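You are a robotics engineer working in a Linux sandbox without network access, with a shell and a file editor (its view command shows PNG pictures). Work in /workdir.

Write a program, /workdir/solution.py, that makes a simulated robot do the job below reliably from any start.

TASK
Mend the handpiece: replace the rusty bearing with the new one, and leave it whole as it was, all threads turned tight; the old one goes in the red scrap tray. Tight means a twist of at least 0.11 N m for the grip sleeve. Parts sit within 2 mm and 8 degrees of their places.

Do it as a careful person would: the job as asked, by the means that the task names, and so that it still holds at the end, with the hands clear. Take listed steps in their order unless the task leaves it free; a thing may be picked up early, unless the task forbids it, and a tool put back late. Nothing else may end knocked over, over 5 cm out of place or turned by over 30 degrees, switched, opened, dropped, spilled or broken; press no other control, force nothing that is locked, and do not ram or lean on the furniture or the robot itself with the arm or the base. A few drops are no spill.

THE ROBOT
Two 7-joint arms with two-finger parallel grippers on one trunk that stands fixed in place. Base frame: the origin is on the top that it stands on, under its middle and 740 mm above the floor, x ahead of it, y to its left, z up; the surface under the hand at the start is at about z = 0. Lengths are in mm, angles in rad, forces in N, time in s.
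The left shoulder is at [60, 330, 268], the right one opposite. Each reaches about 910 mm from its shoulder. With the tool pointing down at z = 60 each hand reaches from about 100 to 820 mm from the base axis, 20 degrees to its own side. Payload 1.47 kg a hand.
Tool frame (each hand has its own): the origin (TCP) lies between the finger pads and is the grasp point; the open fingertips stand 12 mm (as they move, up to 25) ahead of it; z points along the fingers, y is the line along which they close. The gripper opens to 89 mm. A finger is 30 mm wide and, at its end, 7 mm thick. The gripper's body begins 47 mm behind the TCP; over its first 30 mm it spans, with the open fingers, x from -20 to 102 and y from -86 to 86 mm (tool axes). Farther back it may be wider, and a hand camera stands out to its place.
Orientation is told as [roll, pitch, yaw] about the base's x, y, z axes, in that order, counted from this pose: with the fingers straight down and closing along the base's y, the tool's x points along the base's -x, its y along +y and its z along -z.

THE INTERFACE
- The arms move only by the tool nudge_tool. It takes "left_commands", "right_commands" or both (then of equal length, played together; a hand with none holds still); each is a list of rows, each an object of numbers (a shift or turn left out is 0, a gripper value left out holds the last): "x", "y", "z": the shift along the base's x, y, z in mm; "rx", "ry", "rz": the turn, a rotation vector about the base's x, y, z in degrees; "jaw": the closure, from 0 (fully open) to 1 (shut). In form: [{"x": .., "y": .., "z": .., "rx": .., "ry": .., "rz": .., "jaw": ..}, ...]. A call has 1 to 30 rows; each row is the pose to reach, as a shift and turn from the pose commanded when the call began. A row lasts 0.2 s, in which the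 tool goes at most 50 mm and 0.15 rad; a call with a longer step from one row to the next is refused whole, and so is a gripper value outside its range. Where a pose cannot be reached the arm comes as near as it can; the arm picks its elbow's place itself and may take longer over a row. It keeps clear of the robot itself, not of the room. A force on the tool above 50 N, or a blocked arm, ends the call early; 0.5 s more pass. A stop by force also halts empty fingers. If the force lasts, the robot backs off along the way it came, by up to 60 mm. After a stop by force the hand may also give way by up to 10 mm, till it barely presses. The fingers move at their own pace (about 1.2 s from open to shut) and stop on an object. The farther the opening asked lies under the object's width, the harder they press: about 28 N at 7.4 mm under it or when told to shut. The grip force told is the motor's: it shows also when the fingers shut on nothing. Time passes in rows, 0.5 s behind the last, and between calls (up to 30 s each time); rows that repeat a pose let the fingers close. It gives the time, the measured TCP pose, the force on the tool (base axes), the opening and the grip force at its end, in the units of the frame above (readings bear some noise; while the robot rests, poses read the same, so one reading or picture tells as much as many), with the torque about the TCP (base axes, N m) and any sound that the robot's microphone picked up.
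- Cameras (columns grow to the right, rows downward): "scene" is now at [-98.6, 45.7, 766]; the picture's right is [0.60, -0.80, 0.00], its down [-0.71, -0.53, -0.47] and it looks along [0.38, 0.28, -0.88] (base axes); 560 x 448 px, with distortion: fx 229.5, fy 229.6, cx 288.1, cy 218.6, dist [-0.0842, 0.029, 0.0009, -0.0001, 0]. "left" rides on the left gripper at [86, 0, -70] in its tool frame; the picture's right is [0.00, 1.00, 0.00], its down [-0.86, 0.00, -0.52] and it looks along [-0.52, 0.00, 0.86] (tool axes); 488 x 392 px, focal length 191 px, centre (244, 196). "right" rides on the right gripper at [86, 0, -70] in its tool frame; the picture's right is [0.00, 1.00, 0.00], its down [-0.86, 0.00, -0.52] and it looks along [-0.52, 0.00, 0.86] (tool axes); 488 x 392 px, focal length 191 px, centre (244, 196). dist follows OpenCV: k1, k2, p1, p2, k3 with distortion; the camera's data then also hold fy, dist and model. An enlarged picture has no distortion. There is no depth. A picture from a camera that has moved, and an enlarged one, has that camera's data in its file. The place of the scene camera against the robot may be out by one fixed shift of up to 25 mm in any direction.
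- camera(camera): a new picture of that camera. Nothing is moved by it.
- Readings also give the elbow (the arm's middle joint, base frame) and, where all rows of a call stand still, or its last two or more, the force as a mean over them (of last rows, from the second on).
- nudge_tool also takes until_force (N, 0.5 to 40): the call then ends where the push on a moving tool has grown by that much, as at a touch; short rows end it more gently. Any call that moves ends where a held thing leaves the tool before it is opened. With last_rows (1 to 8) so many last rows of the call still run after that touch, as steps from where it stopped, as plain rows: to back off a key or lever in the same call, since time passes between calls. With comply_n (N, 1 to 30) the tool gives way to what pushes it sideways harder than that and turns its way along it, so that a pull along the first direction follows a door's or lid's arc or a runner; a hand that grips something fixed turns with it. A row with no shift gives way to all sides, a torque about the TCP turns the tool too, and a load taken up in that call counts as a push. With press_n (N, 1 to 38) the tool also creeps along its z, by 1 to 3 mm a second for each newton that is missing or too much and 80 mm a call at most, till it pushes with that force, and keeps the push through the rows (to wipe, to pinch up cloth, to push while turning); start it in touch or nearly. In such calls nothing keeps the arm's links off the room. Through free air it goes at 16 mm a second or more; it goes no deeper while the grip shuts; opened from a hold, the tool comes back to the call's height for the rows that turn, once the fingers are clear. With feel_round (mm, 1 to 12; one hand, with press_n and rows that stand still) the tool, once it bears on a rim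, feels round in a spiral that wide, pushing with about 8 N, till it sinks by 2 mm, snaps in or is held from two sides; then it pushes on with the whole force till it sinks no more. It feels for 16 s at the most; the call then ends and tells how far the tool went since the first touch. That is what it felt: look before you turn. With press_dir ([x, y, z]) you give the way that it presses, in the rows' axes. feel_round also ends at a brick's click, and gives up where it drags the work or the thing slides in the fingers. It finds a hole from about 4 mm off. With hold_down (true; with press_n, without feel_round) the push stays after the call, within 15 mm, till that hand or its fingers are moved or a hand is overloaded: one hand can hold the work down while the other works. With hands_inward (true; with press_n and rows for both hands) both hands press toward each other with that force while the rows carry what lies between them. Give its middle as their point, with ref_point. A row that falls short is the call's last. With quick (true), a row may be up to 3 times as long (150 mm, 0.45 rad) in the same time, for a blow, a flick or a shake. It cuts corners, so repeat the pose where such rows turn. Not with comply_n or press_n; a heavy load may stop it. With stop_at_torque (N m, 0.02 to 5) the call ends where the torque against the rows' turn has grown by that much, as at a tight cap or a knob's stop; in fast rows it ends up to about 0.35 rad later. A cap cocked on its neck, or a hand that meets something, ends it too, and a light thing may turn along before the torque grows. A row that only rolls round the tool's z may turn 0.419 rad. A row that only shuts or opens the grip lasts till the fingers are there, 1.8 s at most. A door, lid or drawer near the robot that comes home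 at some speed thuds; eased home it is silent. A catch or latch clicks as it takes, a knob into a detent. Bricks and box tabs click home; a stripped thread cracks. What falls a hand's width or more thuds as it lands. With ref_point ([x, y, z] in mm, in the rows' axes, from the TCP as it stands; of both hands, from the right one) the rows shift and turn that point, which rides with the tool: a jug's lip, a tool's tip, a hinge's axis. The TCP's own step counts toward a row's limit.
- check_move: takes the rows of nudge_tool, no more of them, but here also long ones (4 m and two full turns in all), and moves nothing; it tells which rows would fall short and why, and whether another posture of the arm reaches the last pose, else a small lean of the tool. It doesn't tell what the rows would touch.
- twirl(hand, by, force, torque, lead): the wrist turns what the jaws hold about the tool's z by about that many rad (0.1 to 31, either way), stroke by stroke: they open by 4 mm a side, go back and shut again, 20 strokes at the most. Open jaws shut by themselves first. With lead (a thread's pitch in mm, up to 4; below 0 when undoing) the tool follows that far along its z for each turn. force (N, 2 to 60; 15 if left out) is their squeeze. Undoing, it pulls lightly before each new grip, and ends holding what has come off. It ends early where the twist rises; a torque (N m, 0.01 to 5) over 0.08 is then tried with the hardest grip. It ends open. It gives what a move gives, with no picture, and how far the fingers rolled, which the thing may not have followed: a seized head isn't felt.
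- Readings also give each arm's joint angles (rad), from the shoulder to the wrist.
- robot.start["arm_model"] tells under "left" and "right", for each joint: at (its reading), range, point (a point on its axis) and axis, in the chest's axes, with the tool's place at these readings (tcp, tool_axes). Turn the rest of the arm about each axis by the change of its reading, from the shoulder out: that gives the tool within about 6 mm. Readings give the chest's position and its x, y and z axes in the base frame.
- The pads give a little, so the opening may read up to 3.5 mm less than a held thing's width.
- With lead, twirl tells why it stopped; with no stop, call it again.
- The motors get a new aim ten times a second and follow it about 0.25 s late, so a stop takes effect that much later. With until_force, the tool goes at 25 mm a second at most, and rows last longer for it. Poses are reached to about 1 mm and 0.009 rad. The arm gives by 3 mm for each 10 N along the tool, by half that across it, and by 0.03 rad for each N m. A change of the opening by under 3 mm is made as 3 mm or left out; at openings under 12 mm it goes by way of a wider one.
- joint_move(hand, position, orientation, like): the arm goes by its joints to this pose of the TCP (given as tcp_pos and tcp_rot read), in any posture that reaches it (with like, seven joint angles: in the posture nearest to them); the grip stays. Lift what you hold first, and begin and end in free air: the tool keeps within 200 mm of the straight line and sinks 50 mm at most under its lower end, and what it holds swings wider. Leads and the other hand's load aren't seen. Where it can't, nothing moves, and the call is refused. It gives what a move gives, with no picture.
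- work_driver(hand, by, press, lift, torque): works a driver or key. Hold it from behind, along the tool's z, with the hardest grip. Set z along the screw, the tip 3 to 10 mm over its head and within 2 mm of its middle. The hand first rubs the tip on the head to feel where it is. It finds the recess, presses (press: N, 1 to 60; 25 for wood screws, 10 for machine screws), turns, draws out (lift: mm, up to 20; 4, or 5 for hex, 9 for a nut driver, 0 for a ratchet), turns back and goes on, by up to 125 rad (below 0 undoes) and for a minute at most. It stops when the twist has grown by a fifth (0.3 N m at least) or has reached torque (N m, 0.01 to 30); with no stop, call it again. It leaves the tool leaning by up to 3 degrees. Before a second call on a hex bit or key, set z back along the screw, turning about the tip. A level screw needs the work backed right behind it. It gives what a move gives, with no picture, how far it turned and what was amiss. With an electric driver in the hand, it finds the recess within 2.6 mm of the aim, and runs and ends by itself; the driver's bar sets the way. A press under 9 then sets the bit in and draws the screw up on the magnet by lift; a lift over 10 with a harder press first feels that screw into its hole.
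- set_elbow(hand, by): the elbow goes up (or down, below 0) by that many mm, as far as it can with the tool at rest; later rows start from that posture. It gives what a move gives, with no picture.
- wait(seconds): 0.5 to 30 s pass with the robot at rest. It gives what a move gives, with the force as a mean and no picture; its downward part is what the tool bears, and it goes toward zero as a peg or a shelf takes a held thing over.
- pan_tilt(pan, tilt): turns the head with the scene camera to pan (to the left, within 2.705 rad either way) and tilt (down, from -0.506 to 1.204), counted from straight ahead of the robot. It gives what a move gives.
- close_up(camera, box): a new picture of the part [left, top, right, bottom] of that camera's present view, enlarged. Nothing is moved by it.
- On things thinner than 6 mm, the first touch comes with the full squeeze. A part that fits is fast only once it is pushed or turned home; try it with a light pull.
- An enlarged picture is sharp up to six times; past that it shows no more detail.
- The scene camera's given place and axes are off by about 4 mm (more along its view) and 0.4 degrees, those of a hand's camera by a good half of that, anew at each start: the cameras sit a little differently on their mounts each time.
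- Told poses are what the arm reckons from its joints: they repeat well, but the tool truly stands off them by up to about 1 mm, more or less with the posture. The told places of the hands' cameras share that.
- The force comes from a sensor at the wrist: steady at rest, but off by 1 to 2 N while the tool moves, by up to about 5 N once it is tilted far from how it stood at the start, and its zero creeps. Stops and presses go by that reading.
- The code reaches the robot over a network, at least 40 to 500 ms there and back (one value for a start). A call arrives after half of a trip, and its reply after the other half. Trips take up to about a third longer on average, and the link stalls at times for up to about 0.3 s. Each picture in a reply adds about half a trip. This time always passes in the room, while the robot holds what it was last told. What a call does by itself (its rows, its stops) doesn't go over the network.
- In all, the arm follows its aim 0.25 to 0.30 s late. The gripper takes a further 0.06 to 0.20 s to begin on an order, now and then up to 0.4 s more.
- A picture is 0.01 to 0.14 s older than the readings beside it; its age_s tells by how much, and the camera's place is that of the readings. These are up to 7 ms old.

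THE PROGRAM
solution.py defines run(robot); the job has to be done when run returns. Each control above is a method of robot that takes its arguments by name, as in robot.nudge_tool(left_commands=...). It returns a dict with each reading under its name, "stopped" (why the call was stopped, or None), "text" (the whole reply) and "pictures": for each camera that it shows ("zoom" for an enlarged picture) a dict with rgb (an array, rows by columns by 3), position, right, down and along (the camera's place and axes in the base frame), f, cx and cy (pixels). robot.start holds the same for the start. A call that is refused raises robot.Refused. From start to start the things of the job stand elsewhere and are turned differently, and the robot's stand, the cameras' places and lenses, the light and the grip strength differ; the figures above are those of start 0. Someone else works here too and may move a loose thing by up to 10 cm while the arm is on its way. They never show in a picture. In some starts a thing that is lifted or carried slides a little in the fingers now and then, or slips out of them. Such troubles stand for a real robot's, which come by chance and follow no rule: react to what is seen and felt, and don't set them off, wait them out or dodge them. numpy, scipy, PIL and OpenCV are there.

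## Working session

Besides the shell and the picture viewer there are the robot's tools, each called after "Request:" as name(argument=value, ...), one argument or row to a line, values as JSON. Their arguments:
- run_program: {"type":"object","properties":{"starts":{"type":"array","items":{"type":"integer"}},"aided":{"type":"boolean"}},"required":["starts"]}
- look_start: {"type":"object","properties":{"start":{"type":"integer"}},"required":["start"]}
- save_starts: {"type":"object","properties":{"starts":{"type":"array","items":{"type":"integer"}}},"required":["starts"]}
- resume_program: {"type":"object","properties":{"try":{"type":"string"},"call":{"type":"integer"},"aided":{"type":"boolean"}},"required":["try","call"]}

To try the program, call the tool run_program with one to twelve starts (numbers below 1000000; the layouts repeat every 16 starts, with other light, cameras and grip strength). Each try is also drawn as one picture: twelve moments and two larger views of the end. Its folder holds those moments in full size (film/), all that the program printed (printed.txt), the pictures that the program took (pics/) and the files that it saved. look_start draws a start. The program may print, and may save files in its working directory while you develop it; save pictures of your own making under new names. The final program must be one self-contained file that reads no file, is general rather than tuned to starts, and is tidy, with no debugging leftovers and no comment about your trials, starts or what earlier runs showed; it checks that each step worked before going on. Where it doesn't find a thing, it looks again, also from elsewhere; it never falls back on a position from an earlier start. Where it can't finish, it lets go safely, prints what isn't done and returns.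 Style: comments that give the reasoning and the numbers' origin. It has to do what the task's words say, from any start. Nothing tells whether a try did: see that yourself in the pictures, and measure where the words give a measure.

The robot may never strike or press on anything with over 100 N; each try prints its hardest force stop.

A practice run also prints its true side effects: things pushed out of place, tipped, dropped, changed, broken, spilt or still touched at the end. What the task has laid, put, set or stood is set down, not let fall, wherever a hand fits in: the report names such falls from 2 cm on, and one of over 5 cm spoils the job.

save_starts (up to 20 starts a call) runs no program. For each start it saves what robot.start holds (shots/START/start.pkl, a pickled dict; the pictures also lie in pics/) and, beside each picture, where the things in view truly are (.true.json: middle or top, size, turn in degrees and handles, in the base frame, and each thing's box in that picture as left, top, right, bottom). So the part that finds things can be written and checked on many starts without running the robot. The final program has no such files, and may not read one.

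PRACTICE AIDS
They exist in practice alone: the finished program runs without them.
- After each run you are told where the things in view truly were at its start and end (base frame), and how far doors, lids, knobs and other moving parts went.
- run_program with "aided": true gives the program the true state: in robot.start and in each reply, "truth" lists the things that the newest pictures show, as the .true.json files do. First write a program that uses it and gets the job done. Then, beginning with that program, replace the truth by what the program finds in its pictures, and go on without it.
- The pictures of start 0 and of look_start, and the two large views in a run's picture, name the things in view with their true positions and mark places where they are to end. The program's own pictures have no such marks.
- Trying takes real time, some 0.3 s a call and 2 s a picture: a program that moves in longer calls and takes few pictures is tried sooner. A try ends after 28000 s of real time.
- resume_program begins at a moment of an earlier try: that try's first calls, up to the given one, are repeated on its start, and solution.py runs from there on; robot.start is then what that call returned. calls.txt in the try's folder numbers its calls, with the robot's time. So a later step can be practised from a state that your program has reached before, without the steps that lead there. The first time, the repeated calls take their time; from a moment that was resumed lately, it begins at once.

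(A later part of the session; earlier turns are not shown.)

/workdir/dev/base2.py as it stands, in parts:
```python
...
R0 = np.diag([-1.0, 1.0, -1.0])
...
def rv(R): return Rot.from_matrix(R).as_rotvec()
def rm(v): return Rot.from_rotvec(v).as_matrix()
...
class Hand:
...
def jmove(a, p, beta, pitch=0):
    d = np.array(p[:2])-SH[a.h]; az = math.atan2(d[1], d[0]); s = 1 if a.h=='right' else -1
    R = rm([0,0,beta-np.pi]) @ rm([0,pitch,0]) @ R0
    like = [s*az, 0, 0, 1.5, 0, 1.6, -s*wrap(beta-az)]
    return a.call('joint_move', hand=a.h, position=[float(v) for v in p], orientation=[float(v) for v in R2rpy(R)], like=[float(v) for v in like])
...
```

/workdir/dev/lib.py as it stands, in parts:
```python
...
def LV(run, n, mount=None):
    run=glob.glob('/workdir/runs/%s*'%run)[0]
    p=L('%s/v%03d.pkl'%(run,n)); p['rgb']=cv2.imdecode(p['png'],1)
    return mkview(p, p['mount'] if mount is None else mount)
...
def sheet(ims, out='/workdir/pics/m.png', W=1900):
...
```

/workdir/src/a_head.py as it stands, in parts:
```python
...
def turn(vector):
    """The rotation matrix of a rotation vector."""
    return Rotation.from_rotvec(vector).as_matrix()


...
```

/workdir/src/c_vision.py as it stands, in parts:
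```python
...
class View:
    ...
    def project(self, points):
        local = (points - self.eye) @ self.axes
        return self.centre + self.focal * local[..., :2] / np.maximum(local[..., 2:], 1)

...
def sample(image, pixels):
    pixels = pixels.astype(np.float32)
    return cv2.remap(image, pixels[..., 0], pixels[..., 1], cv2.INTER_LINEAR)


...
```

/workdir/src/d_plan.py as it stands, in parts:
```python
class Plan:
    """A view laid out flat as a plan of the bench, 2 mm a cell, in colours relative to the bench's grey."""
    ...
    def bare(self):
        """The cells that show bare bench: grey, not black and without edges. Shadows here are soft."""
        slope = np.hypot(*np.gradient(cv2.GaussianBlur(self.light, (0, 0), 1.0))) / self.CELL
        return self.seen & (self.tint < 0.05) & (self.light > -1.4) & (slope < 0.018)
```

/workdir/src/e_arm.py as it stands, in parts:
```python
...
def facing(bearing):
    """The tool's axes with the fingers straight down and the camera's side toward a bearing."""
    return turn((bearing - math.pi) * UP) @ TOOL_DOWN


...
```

```bash
cd /workdir; sed -i "s/| awk/| grep -v '^  File\\\\|^    \\\\|^Traceback' | awk/" dev/lg.sh; cat dev/lg.sh; dev/lg.sh 034_start12 230 | sed -n '9,200p' | grep -v 'fingers rolled: -*2.9.*strokes: [12]$'
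```

```text
#!/bin/sh
# lg.sh run [width] [T]: the log without plain moves (T: with truth)
grep -v '^  [lr] t.*w [0-9.]* $' /workdir/runs/$1/log.txt | grep -v "^   TRUE${3:+XX}" | grep -v '^  File\|^    \|^Traceback' | awk '/^view/{v=$2; next} {print (/^  /?"":"v" v " ") $0}' | cut -c1-${2:-300}
v11 mount [266.97, 174.3, 0.83, 0.62, 1.72] [266.8, 174.22, 0.13] [1.21, 0.56] 0.25 [0.88, 0.58, 2.12] [0.34, -1.32, -0.23]
v11 TROUBLE the camera could not be measured against the handpiece
v12 ==== step remove bur 1
v13 first [268.7, 172.77, 0.0] 0.71
v19 fits [[268.48, 172.56, 0.75], [266.75, 174.52, 0.67], [264.75, 175.56, 0.69], [262.21, 174.05, 0.71], [261.66, 171.38, 0.69], [263.07, 169.23, 0.7]]
v19 mount [265.03, 172.08, 3.94, 1.78, 1.96] [264.98, 172.19, 0.12] [0.5, -0.58] 0.7 [3.66, 1.43, 1.86] [-2.47, 1.58, -0.33]
v20 axis [0.09, 0.08, 0.0] 0.64
v21 height bur [-0.02, -0.03, 142.98] 0.63
v21 ease 0.0 202.8:-0.1(0) 203.6:-0.2(0) 205.5:-0.4(0)
v22 board again [373.66, 222.5, 0.0] 0.87
v23 board fits [0.17, 0.2, 0.7, 0.15]
v24 held bur [0.15, 0.09, 59.56] tilt [0.0, -0.15] 0.67 was [0.15, -0.0, 59.8]
v24 held bur [-8.84, 0.06, 60.8] tilt [10.65, -0.09] 0.76 was [0.15, -0.0, 59.8]
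v25 block [0.22, 0.25, 0.0] 0.52
v25 bur in block 10.04
v25 ==== step remove dust cap 0
v26 axis [0.05, 0.23, 0.0] 0.71
v27 height dust cap [0.0, 0.0, 151.14] 0.75
v27 ease 0.0 176.6:0.1(1) 176.6:-2.8(1) 176.6:-6.0(1) 176.6:-11.1(4) 176.6:-13.4(5) 176.7:-15.6(1) 176.8:-18.1(1) 177.6:-18.9(2)
  l t215 c107 [265.1, 172.1, 122.7] b44 tilt [-1.0, -1.0] F [-0.2, 0.2, -0.2] q137 [0.4, 0.3, 1.3] w 35.2 fingers rolled: -2.897 | strokes: 3
  l t233 c109 [265.1, 172.2, 123.4] b46 tilt [0.0, 0.0] F [0.1, 0.1, 0.1] q137 [0.4, 0.3, 1.3] w 36.0 fingers rolled: -2.897 | strokes: 2
  l t243 c111 [265.0, 172.3, 123.5] b-81 tilt [0.0, -2.0] F [-0.1, -0.1, -0.1] q137 [0.8, -0.2, -0.7] w 23.6 heard: pop | fingers rolled: -0.681 | strokes: 1 | stopped: it has come off its thread and is still held
  l t245 c112 [265.0, 172.3, 123.4] b-81 tilt [0.0, -2.0] F [-0.4, 0.0, -0.2] q137 [0.8, -0.2, -0.7] w 37.6 heard: snap
v28 height dust cap [-0.01, -0.02, 150.78] 0.76
v28 ease 0.0 176.6:-0.1(1) 176.6:-2.8(1) 176.6:-6.1(1) 176.6:-9.3(2)
v28 ease 0.4 176.6:-9.3(2) 177.0:-14.2(3) 178.6:-8.3(4) 179.1:-14.5(3)
v28 ease 0.0 179.5:-4.3(1) 179.5:-6.0(1) 179.5:-9.2(2) 179.5:-9.5(1)
v28 ease 0.4 179.5:-9.5(1) 180.2:-13.3(3) 180.7:-11.4(3) 181.8:-13.8(3)
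  l t286 c135 [265.7, 171.3, 185.7] b-38 tilt [3.0, -5.0] F [-0.6, -0.1, 0.2] q137 [0.6, 0.0, -0.0] w 0.0 stopped in row 1 (left hand): the held thing left the tool; the commanded pose is now the measured one
v28 TROUBLE the dust cap is no longer in the fingers
v29 ==== step remove dust cap 1
v30 axis [0.0, -0.17, -0.0] 0.75
v31 height dust cap [0.03, 0.04, 151.18] 0.84
v31 ease 0.0 176.5:-0.1(1) 176.5:-2.9(1) 176.5:-6.1(1) 176.5:-11.1(4) 176.6:-13.6(5) 176.6:-16.1(1) 176.7:-17.8(2) 177.2:-18.5(2) 178.8:-18.3(2)
  l t336 c162 [265.2, 172.4, 121.9] b-101 tilt [-2.0, 0.0] F [-0.6, -0.1, 0.4] q137 [0.8, -0.2, -1.0] w 23.6 heard: pop | fingers rolled: -0.349 | strokes: 1 | stopped: it has come off its thread and is still held
  l t338 c163 [265.2, 172.4, 121.8] b-101 tilt [-2.0, 0.0] F [-0.3, 0.0, 0.3] q137 [0.8, -0.2, -1.0] w 37.6 heard: snap
v32 height dust cap [0.07, 0.1, 151.67] 0.86
v32 ease 0.0 177.1:-0.1(1) 177.1:-2.9(1) 177.2:-6.2(1) 177.2:-9.4(2)
v32 ease 0.4 177.2:-9.4(2) 177.6:-13.6(3) 178.1:-11.6(3) 179.3:-11.7(3) 180.1:-11.8(3)
v32 ease 0.0 180.4:-4.3(2) 180.4:-6.4(1) 180.4:-9.4(1) 180.4:-12.0(2)
  l t374 c183 [265.1, 171.8, 185.7] b-14 tilt [0.0, 2.0] F [-3.6, 2.9, -1.8] q137 [0.5, 0.1, 0.3] w 12.8 heard: pop
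v32 ease 0.4 180.4:-12.0(2) 185.7:-1.8(5)
v32 spot cost 115.03 [362.0, 110.0]
v33 spot cost 63.53 [392.0, 54.0]
v34 held dust cap [0.34, 0.13, 28.86] tilt [0.0, -0.73] 0.73 was [0.34, 0.0, 25.43]
v34 held dust cap [0.33, 0.13, 28.88] tilt [-0.1, -0.72] 0.73 was [0.34, 0.0, 25.43]
v34 set down dust cap 0.35
v34 ==== step remove grip sleeve 0
v35 axis [-1.13, 0.53, 0.0] 0.57
v36 height grip sleeve [0.02, 0.03, 85.98] 0.74
  l t432 c209 [265.1, 172.5, 122.7] b45 tilt [-3.0, 3.0] F [0.1, -0.6, 0.4] q137 [0.3, 0.3, 1.2] w 35.2 fingers rolled: -2.897 | strokes: 2
  l t449 c211 [265.2, 172.2, 123.4] b46 tilt [-1.0, 1.0] F [-0.2, -0.1, 0.1] q137 [0.3, 0.4, 1.2] w 36.0 fingers rolled: -2.897 | strokes: 2
  l t466 c213 [265.3, 172.5, 124.2] b46 tilt [-0.0, 3.0] F [-0.3, -0.4, 0.3] q137 [0.3, 0.4, 1.2] w 35.5 fingers rolled: -2.897 | strokes: 2
  l t484 c215 [265.3, 172.2, 125.2] b45 tilt [-4.0, -1.0] F [-0.6, -0.3, 0.3] q137 [0.3, 0.4, 1.2] w 35.5 fingers rolled: -2.897 | strokes: 2
  l t499 c217 [264.8, 171.9, 130.7] b46 tilt [-5.0, 2.0] F [-0.3, -0.2, 0.1] q137 [0.3, 0.4, 1.2] w 24.0 fingers rolled: -2.897 | strokes: 2 | stopped: it has come off its thread and is still held
v36 ease 0.0 130.7:-0.4(0) 131.4:-0.6(0) 133.2:-0.5(0)
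v36 spot cost 115.01 [180.0, 94.0]
v37 spot cost 146.31 [186.0, 10.0]
v38 held grip sleeve [0.0, -0.01, 36.56] tilt [0.0, -0.27] 0.77 was [0.0, 0.0, 36.2]
v38 held grip sleeve [-0.98, -0.01, 37.14] tilt [-0.21, -0.3] 0.84 was [0.0, 0.0, 36.2]
v38 set down grip sleeve 0.14
v38 ==== step remove collar 0
v39 axis [0.01, 0.15, 0.0] 0.8
v40 height collar [0.01, 0.01, 129.19] 0.69
v40 ease 0.0 155.3:-0.1(2) 156.3:-0.3(1) 157.2:0.1(1)
v40 spot cost 115.0 [282.0, 286.0]
v41 spot cost 69.97 [342.0, 322.0]
v42 held collar [0.02, -0.0, 26.1] tilt [-0.0, -0.09] 0.88 was [0.02, 0.0, 26.3]
v42 held collar [0.14, -0.0, 25.98] tilt [0.08, -0.1] 0.88 was [0.02, 0.0, 26.3]
v42 set down collar 0.2
v42 ==== step remove rusty bearing 0
v43 axis [0.1, 0.01, -0.0] 0.8
v44 height rusty bearing [-0.0, -0.01, 124.34] 0.72
v44 ease 0.6 141.9:0.1(0) 142.2:-7.6(4) 144.6:-8.8(3) 147.2:-9.3(0) 149.4:-9.3(1) 151.8:-9.0(1) 154.3:-9.6(1) 156.3:-8.8(4) 159.0:-8.9(0)
v45 height rusty bearing [-0.01, -0.01, 141.35] 0.64
v45 ease 0.6 159.6:0.0(0) 159.9:-7.7(3) 162.0:-10.1(2) 164.5:-9.0(1) 166.7:-9.0(1) 169.1:-8.8(1) 171.7:-8.8(0) 174.2:-9.5(1)
v46 height rusty bearing [-0.09, -0.12, 156.28] 0.66
v46 ease 0.6 175.5:-0.1(3) 175.7:-7.3(3) 178.6:-6.3(0) 183.1:0.4(0)
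v47 tray again [264.0, 60.0, 0.0] 0.85
v48 held rusty bearing [0.4, 0.01, 19.14] tilt [0.0, -0.02] 0.7 was [0.4, -0.0, 19.22]
v48 held rusty bearing [0.51, -0.0, 19.03] tilt [0.09, -0.03] 0.7 was [0.4, -0.0, 19.22]
v48 set down rusty bearing 10.16
v49 ==== step install new bearing 0
v50 board again [373.99, 222.18, 0.0] 0.71
v51 board fits [0.15, 0.19, 0.69, 0.18]
v52 pick new bearing [0.62, 0.02, 0.0] 0.84
v53 held new bearing [-0.44, -0.01, 19.54] tilt [-0.0, -0.06] 0.9 was [-0.44, -0.0, 19.5]
v53 held new bearing [-0.19, -0.01, 19.34] tilt [-0.27, -0.06] 0.9 was [-0.44, -0.0, 19.5]
v54 axis [-0.19, 0.02, 0.0] 0.81
v54 entry new bearing [0.0, -0.0, 0.0] 160.16
v54 ease 0.4 179.7:0.3(1) 179.1:6.6(4) 178.1:8.4(4) 176.5:9.1(2)
v54 ease 0.6 176.3:3.5(0) 175.6:7.7(2) 174.3:11.1(2) 172.4:9.3(3) 170.2:11.1(2) 168.5:10.6(2) 166.8:10.7(2) 164.6:10.5(1) 163.0:10.2(1) 161.0:10.3(2) 159.0:11.1(2) 157.3:11.6(2) 155.3:11.4(2) 153.4:10.4(2) 151.7:11.3(2) 149.7:11.0
v54 down new bearing 122.85
v55 height new bearing [0.15, 0.19, 124.18] 0.57
v55 ==== step install collar 0
v56 pick collar [-0.43, -0.16, 0.0] 0.92
v57 held collar [0.19, -0.0, 26.26] tilt [0.0, -0.1] 0.9 was [0.19, -0.0, 26.3]
v57 held collar [-0.09, -0.01, 26.52] tilt [0.13, -0.11] 0.9 was [0.19, -0.0, 26.3]
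v58 axis [-0.3, 0.21, 0.0] 0.67
v58 entry collar [0.0, -0.0, 0.0] None
v58 down collar 129.04
v59 height collar [0.03, 0.04, 128.49] 0.7
v59 ==== step install grip sleeve 0
v60 pick grip sleeve [-0.12, -0.12, 0.0] 0.83
v61 held grip sleeve [-0.1, -0.16, 36.1] tilt [0.0, 0.09] 0.83 was [-0.1, 0.0, 35.8]
v61 held grip sleeve [-0.66, -0.1, 36.21] tilt [0.3, 0.04] 0.87 was [-0.1, 0.0, 35.8]
v62 axis [-0.16, -0.3, -0.0] 0.66
v62 entry grip sleeve [0.0, -0.0, 0.0] None
v62 ease 0.3 153.6:-0.4(0) 152.1:-0.2(0) 151.5:-0.3(1) 150.2:-0.3(0) 149.0:-0.4(1)
v62 down grip sleeve 88.6
v63 height grip sleeve [0.19, 0.25, 88.82] 0.66
  l t968 c443 [265.3, 172.7, 125.3] b-121 tilt [1.0, 2.0] F [-0.5, -0.6, 0.7] q137 [0.8, -0.1, -1.4] w 35.5 fingers rolled: 2.897 | strokes: 2
  l t983 c445 [264.9, 172.1, 124.5] b-121 tilt [5.0, 1.0] F [-0.4, -0.5, 0.7] q137 [0.8, -0.1, -1.4] w 36.0 fingers rolled: 2.897 | strokes: 2
  l t998 c447 [264.8, 172.1, 123.8] b-121 tilt [1.0, -3.0] F [-0.4, -0.7, 1.0] q137 [0.8, -0.1, -1.4] w 35.2 fingers rolled: 2.897 | strokes: 2
  l t1013 c449 [265.2, 172.7, 123.8] b-121 tilt [-2.0, 1.0] F [-0.1, -0.6, 0.6] q137 [0.8, -0.1, -1.4] w 36.0 fingers rolled: 2.897 | strokes: 2
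  l t1028 c451 [265.0, 172.6, 124.2] b-121 tilt [5.0, 3.0] F [-0.2, -0.5, 0.4] q137 [0.8, -0.1, -1.4] w 36.0 fingers rolled: 2.897 | strokes: 2
  l t1043 c453 [264.9, 171.9, 123.4] b-121 tilt [2.0, -1.0] F [-0.4, -0.7, 0.8] q137 [0.8, -0.1, -1.4] w 35.2 fingers rolled: 2.897 | strokes: 2
  l t1064 c455 [265.0, 172.2, 123.0] b-38 tilt [-3.0, -0.0] F [-0.2, -0.5, 0.7] q137 [0.5, 0.2, -0.1] w 36.8 fingers rolled: 1.414 | strokes: 3 | stopped: the twist at the wrist rose to the torque asked for
v64 height grip sleeve [0.18, 0.24, 85.83] 0.55
v64 twist -0.660:0.16
v64 ==== step install dust cap 0
v65 pick dust cap [1.9, -3.19, 0.0] 0.04
v65 TROUBLE the dust cap is not where it was
v66 ==== step install dust cap 1
v67 pick dust cap [-0.04, -3.14, 0.0] 0.04
v67 TROUBLE the dust cap is not where it was
v68 ==== step install dust cap 2
v69 pick dust cap [2.75, -1.71, 0.0] 0.04
v69 TROUBLE the dust cap is not where it was
v70 <run_path>.Trouble: the dust cap is not where it was
v70 
```

```bash
cd /workdir; for s in 0 4 9 14; do echo == $s; dev/lg.sh 034_start$s 260 | tail -14; done; echo == 6;  dev/lg.sh 034_start6 230 | sed -n '14,50p'
```

```text
== 0
v11 mount [265.21, 171.89, -0.32, -0.97, -1.3] [265.14, 171.94, -0.09] [0.41, -0.36] 0.69 [-1.18, -0.99, -1.21] [-0.38, 4.85, 0.42]
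v12 axis [0.06, 0.5, 0.0] 0.68
v13 height bur [0.07, -0.03, 143.22] 0.71
v13 ease 0.0 202.8:0.0(0) 204.0:-0.1(0) 205.9:-0.2(0)
  r t60 c44 [222.2, 205.4, 238.0] b96 tilt [0.0, -2.0] F [0.1, -0.3, 0.0] q137 [1.1, 0.2, -0.4] w 5.2 right hand out of reach, approached as far as the arm can: row 5 (row 5: the arm would meet the other arm; short by 15.0 mm and 0.14 rad)
v13 TROUBLE the arm did not get to [198. 221.]
v14 ==== step remove bur 1
  r t62 c47 [222.3, 205.2, 238.1] b95 tilt [0.0, -2.0] F [0.3, -0.5, -0.2] q137 [1.1, 0.2, -0.4] w 5.2 right hand out of reach, approached as far as the arm can: row 1 (row 1: the arm would meet the other arm; short by 14.0 mm and 0.122 rad)
v14 TROUBLE the arm did not get to [198. 221.]
v15 ==== step remove bur 2
  r t64 c50 [222.3, 205.2, 238.1] b95 tilt [0.0, -2.0] F [0.1, -0.4, -0.2] q137 [1.1, 0.2, -0.4] w 5.2 right hand out of reach, approached as far as the arm can: row 1 (row 1: the arm would meet the other arm; short by 14.0 mm and 0.122 rad)
v15 TROUBLE the arm did not get to [198. 221.]
v16 <run_path>.Trouble: the arm did not get to [198. 221.]
v16 
== 4
v11 mount [214.9, 422.26, -3.15, 1.64, 0.22] [215.02, 422.2, 0.02] [-0.7, 0.32] 0.7 [-3.28, 1.14, 0.29] [-3.42, 0.41, -0.5]
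v12 axis [0.25, -0.09, 0.0] 0.69
v13 height bur [0.03, -0.05, 143.05] 0.61
v13 ease 0.0 203.5:-0.1(0) 204.3:0.1(0) 205.1:0.0(0)
v14 board again [312.84, 463.72, 0.0] 0.89
v15 board fits [0.11, 0.19, 0.65, 0.16]
v16 held bur [0.15, 0.13, 59.91] tilt [-0.0, 0.14] 0.71 was [0.15, 0.0, 60.5]
v16 held bur [-9.39, 0.22, 60.24] tilt [13.11, -0.15] 0.84 was [0.15, 0.0, 60.5]
v17 block [-0.23, 0.61, 0.0] 0.39
v17 bur in block 24.08
v17 TROUBLE the bur did not go into its block
v18 ==== step remove bur 1
v18 Refused: row 1 steps farther than a row can; nothing moved
v18 
== 9
  r t28 c24 [164.4, 174.1, 357.4] b48 tilt [3.0, 1.0] F [0.0, -0.2, 0.0] q137 [1.3, 0.1, 0.5] w 70.0 right hand out of reach, approached as far as the arm can: row 1 (row 1: the arm would meet the other arm; short by 13.0 mm and 0.122 rad)
  r t32 c27 [164.6, 173.8, 331.6] b80 tilt [-1.0, -7.0] F [0.1, -0.1, 0.0] q137 [1.2, 0.1, -0.0] w 70.0 right hand out of reach, approached as far as the arm can: row 5 (row 5: the arm would meet the other arm; short by 4.0 mm and 0.087 rad)
v10 fits [[167.04, 172.2, 0.65], [167.04, 172.21, 0.66], [167.02, 172.22, 0.65], [167.09, 172.39, 0.64], [166.69, 172.08, 0.62], [166.66, 173.14, 0.66]]
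v10 mount [165.32, 172.09, -1.11, -1.13, -0.39] [165.08, 172.04, 0.16] [0.95, 0.0] 0.64 [-2.75, -1.42, 2.45] [-0.99, 2.2, 0.3]
  r t38 c30 [164.6, 174.0, 330.8] b79 tilt [-1.0, -5.0] F [0.3, -0.1, -0.1] q137 [1.2, 0.1, -0.0] w 70.0 right hand out of reach, approached as far as the arm can: row 1 (row 1: the arm would meet the other arm; short by 30.0 mm and 0.017 rad)
v10 TROUBLE the arm did not get to [165. 172.]
v11 ==== step remove bur 1
  r t40 c33 [164.6, 174.0, 330.9] b79 tilt [-1.0, -5.0] F [0.2, -0.1, -0.1] q137 [1.2, 0.1, -0.0] w 70.0 right hand out of reach, approached as far as the arm can: row 1 (row 1: the arm would meet the other arm; short by 31.0 mm and 0.0 rad)
v11 TROUBLE the arm did not get to [165. 172.]
v12 ==== step remove bur 2
  r t42 c36 [164.6, 174.0, 330.9] b79 tilt [-1.0, -5.0] F [0.3, -0.1, -0.1] q137 [1.2, 0.1, -0.0] w 70.0 right hand out of reach, approached as far as the arm can: row 1 (row 1: the arm would meet the other arm; short by 31.0 mm and 0.0 rad)
v12 TROUBLE the arm did not get to [165. 172.]
v13 <run_path>.Trouble: the arm did not get to [165. 172.]
v13 
== 14
v36 ==== step install new bearing 0
v37 first [263.49, 171.3, 0.0] 0.64
v43 fits [[263.15, 171.51, 0.86], [264.61, 170.64, 0.79], [265.54, 170.88, 0.71], [266.19, 172.13, 0.76], [266.08, 173.33, 0.88], [264.74, 174.23, 0.81]]
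v43 mount [264.56, 172.41, 0.4, -1.72, -0.15] [264.47, 172.52, -0.05] [0.72, -0.64] 0.83 [2.12, -1.6, -0.63] [0.68, -7.14, 0.52]
  r t537 c252 [258.7, 213.5, 239.9] b167 tilt [5.0, -1.0] F [0.0, -0.1, 0.0] q137 [1.0, 0.3, -1.6] w 69.9 right hand out of reach, approached as far as the arm can: row 3 (row 3: the arm would meet the other arm; short by 14.0 mm and 0.087 rad)
v43 TROUBLE the arm did not get to [233. 321.]
v44 ==== step install new bearing 1
  r t540 c255 [258.7, 213.2, 239.7] b167 tilt [5.0, -1.0] F [0.1, -0.1, -0.1] q137 [1.0, 0.3, -1.6] w 69.9 right hand out of reach, approached as far as the arm can: row 1 (row 1: the arm would meet the other arm; short by 18.0 mm and 0.122 rad)
v44 TROUBLE the arm did not get to [233. 321.]
v45 ==== step install new bearing 2
  r t542 c258 [258.6, 213.2, 239.7] b167 tilt [5.0, -1.0] F [0.2, -0.2, 0.0] q137 [1.0, 0.3, -1.6] w 69.9 right hand out of reach, approached as far as the arm can: row 1 (row 1: the arm would meet the other arm; short by 18.0 mm and 0.122 rad)
v45 TROUBLE the arm did not get to [233. 321.]
v46 <run_path>.Trouble: the arm did not get to [233. 321.]
v46 
== 6
v15 board fits [0.15, 0.16, 0.69, 0.18]
v16 held bur [-0.26, -0.31, 60.06] tilt [0.0, 0.72] 0.69 was [-0.26, -0.0, 59.8]
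v16 held bur [-11.02, -0.03, 62.81] tilt [11.55, 0.05] 0.78 was [-0.26, -0.0, 59.8]
v17 block [-0.11, 0.17, 0.0] 0.4
v17 bur in block 9.54
v17 ==== step remove dust cap 0
v18 axis [-0.01, 0.09, 0.0] 0.7
v19 height dust cap [0.0, 0.0, 150.99] 0.71
v19 ease 0.0 176.1:0.0(2) 176.1:-2.7(1) 176.2:-6.1(1) 176.2:-11.1(4) 176.2:-13.3(5) 176.2:-15.6(0) 176.2:-18.0(1) 177.2:-18.9(2)
  l t146 c84 [264.8, 171.8, 122.0] b44 tilt [1.0, 1.0] F [-0.1, 0.1, 0.5] q137 [0.4, 0.3, 1.3] w 36.4 fingers rolled: -2.897 | strokes: 3
  l t163 c86 [264.9, 171.8, 122.7] b45 tilt [2.0, 2.0] F [0.0, -0.1, 0.3] q137 [0.4, 0.3, 1.3] w 36.0 fingers rolled: -2.897 | strokes: 2
  l t173 c88 [265.1, 172.0, 122.9] b-80 tilt [2.0, 2.0] F [0.0, 0.0, 0.3] q137 [0.8, -0.2, -0.6] w 23.7 heard: pop | fingers rolled: -0.716 | strokes: 1 | stopped: it has come off its thread and is still held
  l t174 c89 [265.1, 172.0, 122.8] b-80 tilt [-0.0, 2.0] F [0.0, 0.0, 0.2] q137 [0.8, -0.2, -0.6] w 37.6 heard: snap
v20 height dust cap [-0.0, -0.0, 150.97] 0.78
v20 ease 0.0 176.3:0.3(0) 176.3:-2.6(1) 176.3:-5.8(1) 176.3:-10.7(4)
v20 ease 0.4 176.3:-10.7(4) 176.5:-11.9(3) 177.8:-11.2(3) 178.9:-11.8(2)
v20 ease 0.0 179.4:-4.4(2) 179.4:-6.3(1) 179.4:-9.2(2) 179.4:-9.6(1)
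  l t205 c109 [266.7, 171.6, 187.1] b-47 tilt [-2.0, -4.0] F [-0.1, 0.1, 0.1] q137 [0.7, -0.0, -0.2] w 0.0 stopped in row 5 (left hand): the held thing left the tool; the commanded pose is now the measured one
v20 TROUBLE the dust cap is no longer in the fingers
v21 ==== step remove dust cap 1
v22 axis [0.13, -0.17, -0.0] 0.7
v23 height dust cap [0.01, 0.01, 151.1] 0.78
v23 ease 0.0 176.4:0.0(2) 176.4:-2.9(1) 176.4:-6.1(1) 176.4:-10.9(4) 176.4:-13.2(5) 176.5:-15.7(1) 176.9:-16.2(1) 177.8:-17.8(1)
  l t251 c141 [265.0, 172.2, 122.4] b-100 tilt [-2.0, 0.0] F [-0.4, -0.4, 0.6] q137 [0.8, -0.2, -1.0] w 24.1 fingers rolled: -0.367 | strokes: 1 | stopped: it has come off its thread and is still held
  l t258 c144 [264.9, 171.5, 122.4] b-100 tilt [-2.0, 0.0] F [-0.3, -0.4, 0.3] q137 [0.8, -0.2, -1.0] w 23.7 heard: pop | fingers rolled: -0.349 | strokes: 1 | stopped: it has come off its thread and is still held
  l t260 c145 [264.9, 171.5, 122.3] b-100 tilt [-2.0, 0.0] F [-0.1, -0.2, 0.2] q137 [0.8, -0.2, -1.0] w 37.6 heard: snap
v24 height dust cap [0.01, 0.02, 151.37] 0.83
v24 ease 0.0 176.9:0.2(0) 176.9:-2.7(1) 176.9:-5.9(1) 176.9:-9.1(2)
v24 ease 0.4 176.9:-9.1(2) 177.5:-12.6(2) 179.5:-11.4(3)
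v24 ease 0.0 179.6:-3.9(2) 179.6:-5.9(1) 179.6:-8.8(2) 179.7:-9.1(1)
v24 ease 0.4 179.7:-9.1(1) 179.9:-13.3(3) 180.9:-10.4(3) 182.0:-14.6(2)
  l t288 c164 [266.2, 170.7, 185.6] b-30 tilt [5.0, 1.0] F [-0.5, 0.1, 2.3] q137 [0.6, 0.1, 0.1] w 0.0 stopped in row 3 (left hand): the held thing left the tool; the commanded pose is now the measured one
  l t289 c165 [266.8, 170.3, 187.9] b-30 tilt [6.0, 0.0] F [0.0, 0.0, 0.2] q137 [0.6, 0.1, 0.1] w 0.0 stopped in row 2 (left hand): the held thing left the tool; the commanded pose is now the measured one
v24 TROUBLE the dust cap is no longer in the fingers
v25 ==== step remove dust cap 2
v26 axis [0.03, 0.05, 0.0] 0.65
v27 height dust cap [0.05, 0.07, 151.14] 0.75
```

```bash
cd /workdir
grep -n "TRUE.*dust cap" runs/034_start12/log.txt | tail -4; grep -n "install dust cap 0" -A8 runs/034_start12/log.txt | cut -c1-150
cat dev/base2.py > solution.py; cat >> solution.py <<'E'
def face(beta, lean=0): return rm([0,0,beta-np.pi]) @ R0 @ rm([0,lean,0])
def chk(a, poses):
    rows=[dict(zip(('x','y','z','rx','ry','rz'), map(float, np.r_[p-a.ap, np.degrees(rv(R@a.aR.T))]))) for p,R in poses]
    return a.r.check_move(**{a.h+'_commands':rows})
def run(robot):
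    L=Hand(robot,'left'); Rr=Hand(robot,'right')
    print(robot.start['arm_model']['left'])
    jmove(Rr,[126,-704,450],math.radians(-80))
    az=math.radians(-43); u=np.array([math.cos(az),math.sin(az),0]); S=np.array([60,330,0.])
    jmove(L,S+260*u+[0,0,300],az)
    for lean in (0,-0.15,-0.3,-0.45):
      for roll in (0,1.57):
        for z in (37,70,140,238):
            if lean and roll: continue
            R=face(az+roll,lean); out=[]
            for d in (190,175,160,145,130,115):
                rep=chk(L,[(S+260*u+[0,0,z],R),(S+d*u+[0,0,z],R)])
                t=rep['text']
                if 'short' in t: out.append('%d: %s'%(d,t[:330].replace('\n',' '))); break
            print('lean',lean,'roll',roll,'z',z,'zaxis',R[:,2].round(2),out)
E
```

```text
263:   TRUE dust cap [392, 54, 31] tilt 0
268:   TRUE dust cap [392, 54, 19] tilt 0
270:   TRUE dust cap [392, 55, 5] tilt 0
727:   TRUE dust cap [331, 5, 5] tilt 0
723:==== step install dust cap 0
724-  l t1076 c463 [264.4, 172.0, 238.4] b-38 tilt [1.0, -2.0] F [-0.1, -0.3, 0.9] q137 [0.5, 0.1, -0.1] w 36.8 
725-  l t1078 c464 [392.0, 53.3, 237.7] b-37 tilt [3.0, -2.0] F [-0.5, -0.5, 0.6] q137 [0.4, 0.2, 0.0] w 36.8 
726-  l t1080 c465 [392.0, 53.3, 237.6] b-37 tilt [2.0, -1.0] F [-0.3, -0.8, 0.4] q137 [0.4, 0.2, 0.0] w 26.8 
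727-   TRUE dust cap [331, 5, 5] tilt 0
728-  l t1082 c466 [391.4, 53.9, 51.1] b-37 tilt [2.0, -1.0] F [0.0, -0.8, 0.6] q137 [0.4, 0.2, 0.1] w 26.8 
729-view 65
730-pick dust cap [1.9, -3.19, 0.0] 0.04
731-TROUBLE the dust cap is not where it was
```

Request:
run_program(
  starts=[0],
  aided=true,
)

```text
start 0: the program ran to its end; ended at 15 s after 107 calls; force stops 0; side effects: none; picture: runs/035_start0/film.png
truly, at the start (base frame, mm): new bearing middle [158.0, 237.0, 21.0], turned -82.0 degrees; trimming bur middle [265.0, 172.0, 169.0], turned -90.0 degrees; grip sleeve middle [265.0, 172.0, 118.0], turned -90.0 degrees; dust cap middle [265.0, 172.0, 156.0], turned -90.0 degrees; scrap top [225.0, 88.0, 4.0], turned -18.0 degrees; red scrap tray middle [225.0, 88.0, 10.0], turned -18.0 degrees; yellow lower cast middle [249.0, -57.0, 17.0], turned -90.0 degrees; handpiece leaflet middle [584.0, 172.0, 133.0], turned -90.0 degrees
truly, at the end (base frame, mm): new bearing middle [158.0, 237.0, 21.0], turned -82.0 degrees; trimming bur middle [265.0, 172.0, 169.0], turned -90.0 degrees; grip sleeve middle [265.0, 172.0, 118.0], turned -90.0 degrees; dust cap middle [265.0, 172.0, 156.0], turned -90.0 degrees; scrap top [225.0, 88.0, 4.0], turned -18.0 degrees; red scrap tray middle [225.0, 88.0, 10.0], turned -18.0 degrees; parts board middle [177.0, 218.0, 13.0], turned -82.0 degrees; yellow lower cast middle [249.0, -57.0, 17.0], turned -90.0 degrees; handpiece leaflet middle [584.0, 172.0, 133.0], turned -90.0 degrees; black mounting plate middle [250.0, -152.0, 7.0], turned -90.0 degrees; upper articulator frame middle [403.0, -100.0, 10.0], turned -90.0 degrees
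ort by 13.0 mm and 0.0 rad; another posture of the arm reaches the last pose)']
lean 0 roll 0 z 70 zaxis [ 0.  0. -1.] ['145: left hand would fall short: row 2 (row 2: joint 2, 4 at its end (1 is at the shoulder); short by 14.0 mm and 0.0 rad; another posture of the arm reaches the last pose)']
lean 0 roll 0 z 140 zaxis [ 0.  0. -1.] ["115: left hand would fall short: row 2 (row 2: the arm would meet the robot's body; short by 20.0 mm and 0.0 rad; no clear posture reaches the last pose from here; it does with the tool turned by [0.0, 0.262, 0.0] rad about the base axes)"]
lean 0 roll 0 z 238 zaxis [ 0.  0. -1.] []
lean 0 roll 1.57 z 37 zaxis [ 0.  0. -1.] ["175: left hand would fall short: row 2 (row 2: the arm would meet the robot's body; short by 17.0 mm and 0.0 rad; another posture of the arm reaches the last pose)"]
lean 0 roll 1.57 z 70 zaxis [ 0.  0. -1.] ['145: left hand would fall short: row 2 (row 2: joint 2, 4 at its end (1 is at the shoulder); short by 16.0 mm and 0.0 rad; no clear posture reaches the last pose from here; it does with the tool turned by [0.175, 0.192, 0.0] rad about the base axes)']
lean 0 roll 1.57 z 140 zaxis [ 0.  0. -1.] ["145: left hand would fall short: row 2 (row 2: the arm would meet the robot's body; short by 8.0 mm and 0.0 rad; no clear posture reaches the last pose from here; it does with the tool turned by [0.175, 0.192, 0.0] rad about the base axes)"]
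lean 0 roll 1.57 z 238 zaxis [ 0.  0. -1.] ["130: left hand would fall short: row 2 (row 2: the arm would meet the robot's body; short by 11.0 mm and 0.0 rad; no clear posture reaches the last pose from here; it does with the tool turned by [0.175, 0.192, 0.0] rad about the base axes)"]
lean -0.15 roll 0 z 37 zaxis [-0.11  0.1  -0.99] ['130: left hand would fall short: row 2 (row 2: joint 4 at its end (1 is at the shoulder); short by 10.0 mm and 0.0 rad; another posture of the arm reaches the last pose)']
lean -0.15 roll 0 z 70 zaxis [-0.11  0.1  -0.99] []
lean -0.15 roll 0 z 140 zaxis [-0.11  0.1  -0.99] []
lean -0.15 roll 0 z 238 zaxis [-0.11  0.1  -0.99] []
lean -0.3 roll 0 z 37 zaxis [-0.22  0.2  -0.96] []
lean -0.3 roll 0 z 70 zaxis [-0.22  0.2  -0.96] []
lean -0.3 roll 0 z 140 zaxis [-0.22  0.2  -0.96] []
lean -0.3 roll 0 z 238 zaxis [-0.22  0.2  -0.96] []
lean -0.45 roll 0 z 37 zaxis [-0.32  0.3  -0.9 ] []
lean -0.45 roll 0 z 70 zaxis [-0.32  0.3  -0.9 ] []
lean -0.45 roll 0 z 140 zaxis [-0.32  0.3  -0.9 ] []
lean -0.45 roll 0 z 238 zaxis [-0.32  0.3  -0.9 ] []
```

```bash
cd /workdir
python3 - <<'E'
import json,glob
seen=set()
for f in sorted(glob.glob('/workdir/shots/0/pics/*.true.json')+glob.glob('/workdir/shots/6/pics/*.true.json')+glob.glob('/workdir/shots/4/pics/*.true.json')):
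    for t in json.load(open(f)):
        if t['name'] not in seen: seen.add(t['name']); print({k:v for k,v in t.items() if k!='box'})
E
cat > dev/t_bare.py <<'E'
from lib import *
import sys
ims=[]
for run,n,c,half,h in (('034_start12',1,(300,100),400,8),('034_start12',33,(362,110),200,0),('034_start12',37,(180,94),200,0),('034_start12',41,(282,286),200,0),('034_start14',1,(300,100),400,8),('031_start3',24,(378,152),200,0)):
    v=LV(run,n); p=Plan(v,np.array(c,float),half,h)
    im=sample(v.rgb,v.project(np.dstack([p.places,np.full(p.places.shape[:2],h)])))
    im=np.clip(255*(im/np.percentile(im,99))**0.7,0,255).astype(np.uint8)[...,::-1]
    b=p.bare(); m=im.copy(); m[b]=(m[b]*0.6+np.array([0,100,0])).astype(np.uint8)
    k=600//im.shape[0] if half<300 else 1
    x=np.hstack([im[::-1,::-1],m[::-1,::-1]]); ims.append(cv2.resize(x,(900,450)))
sheet(ims)
E
./py dev/t_bare.py
```

```text
Traceback (most recent call last):
  File "<stdin>", line 5, in <module>
TypeError: string indices must be integers, not 'str'
```

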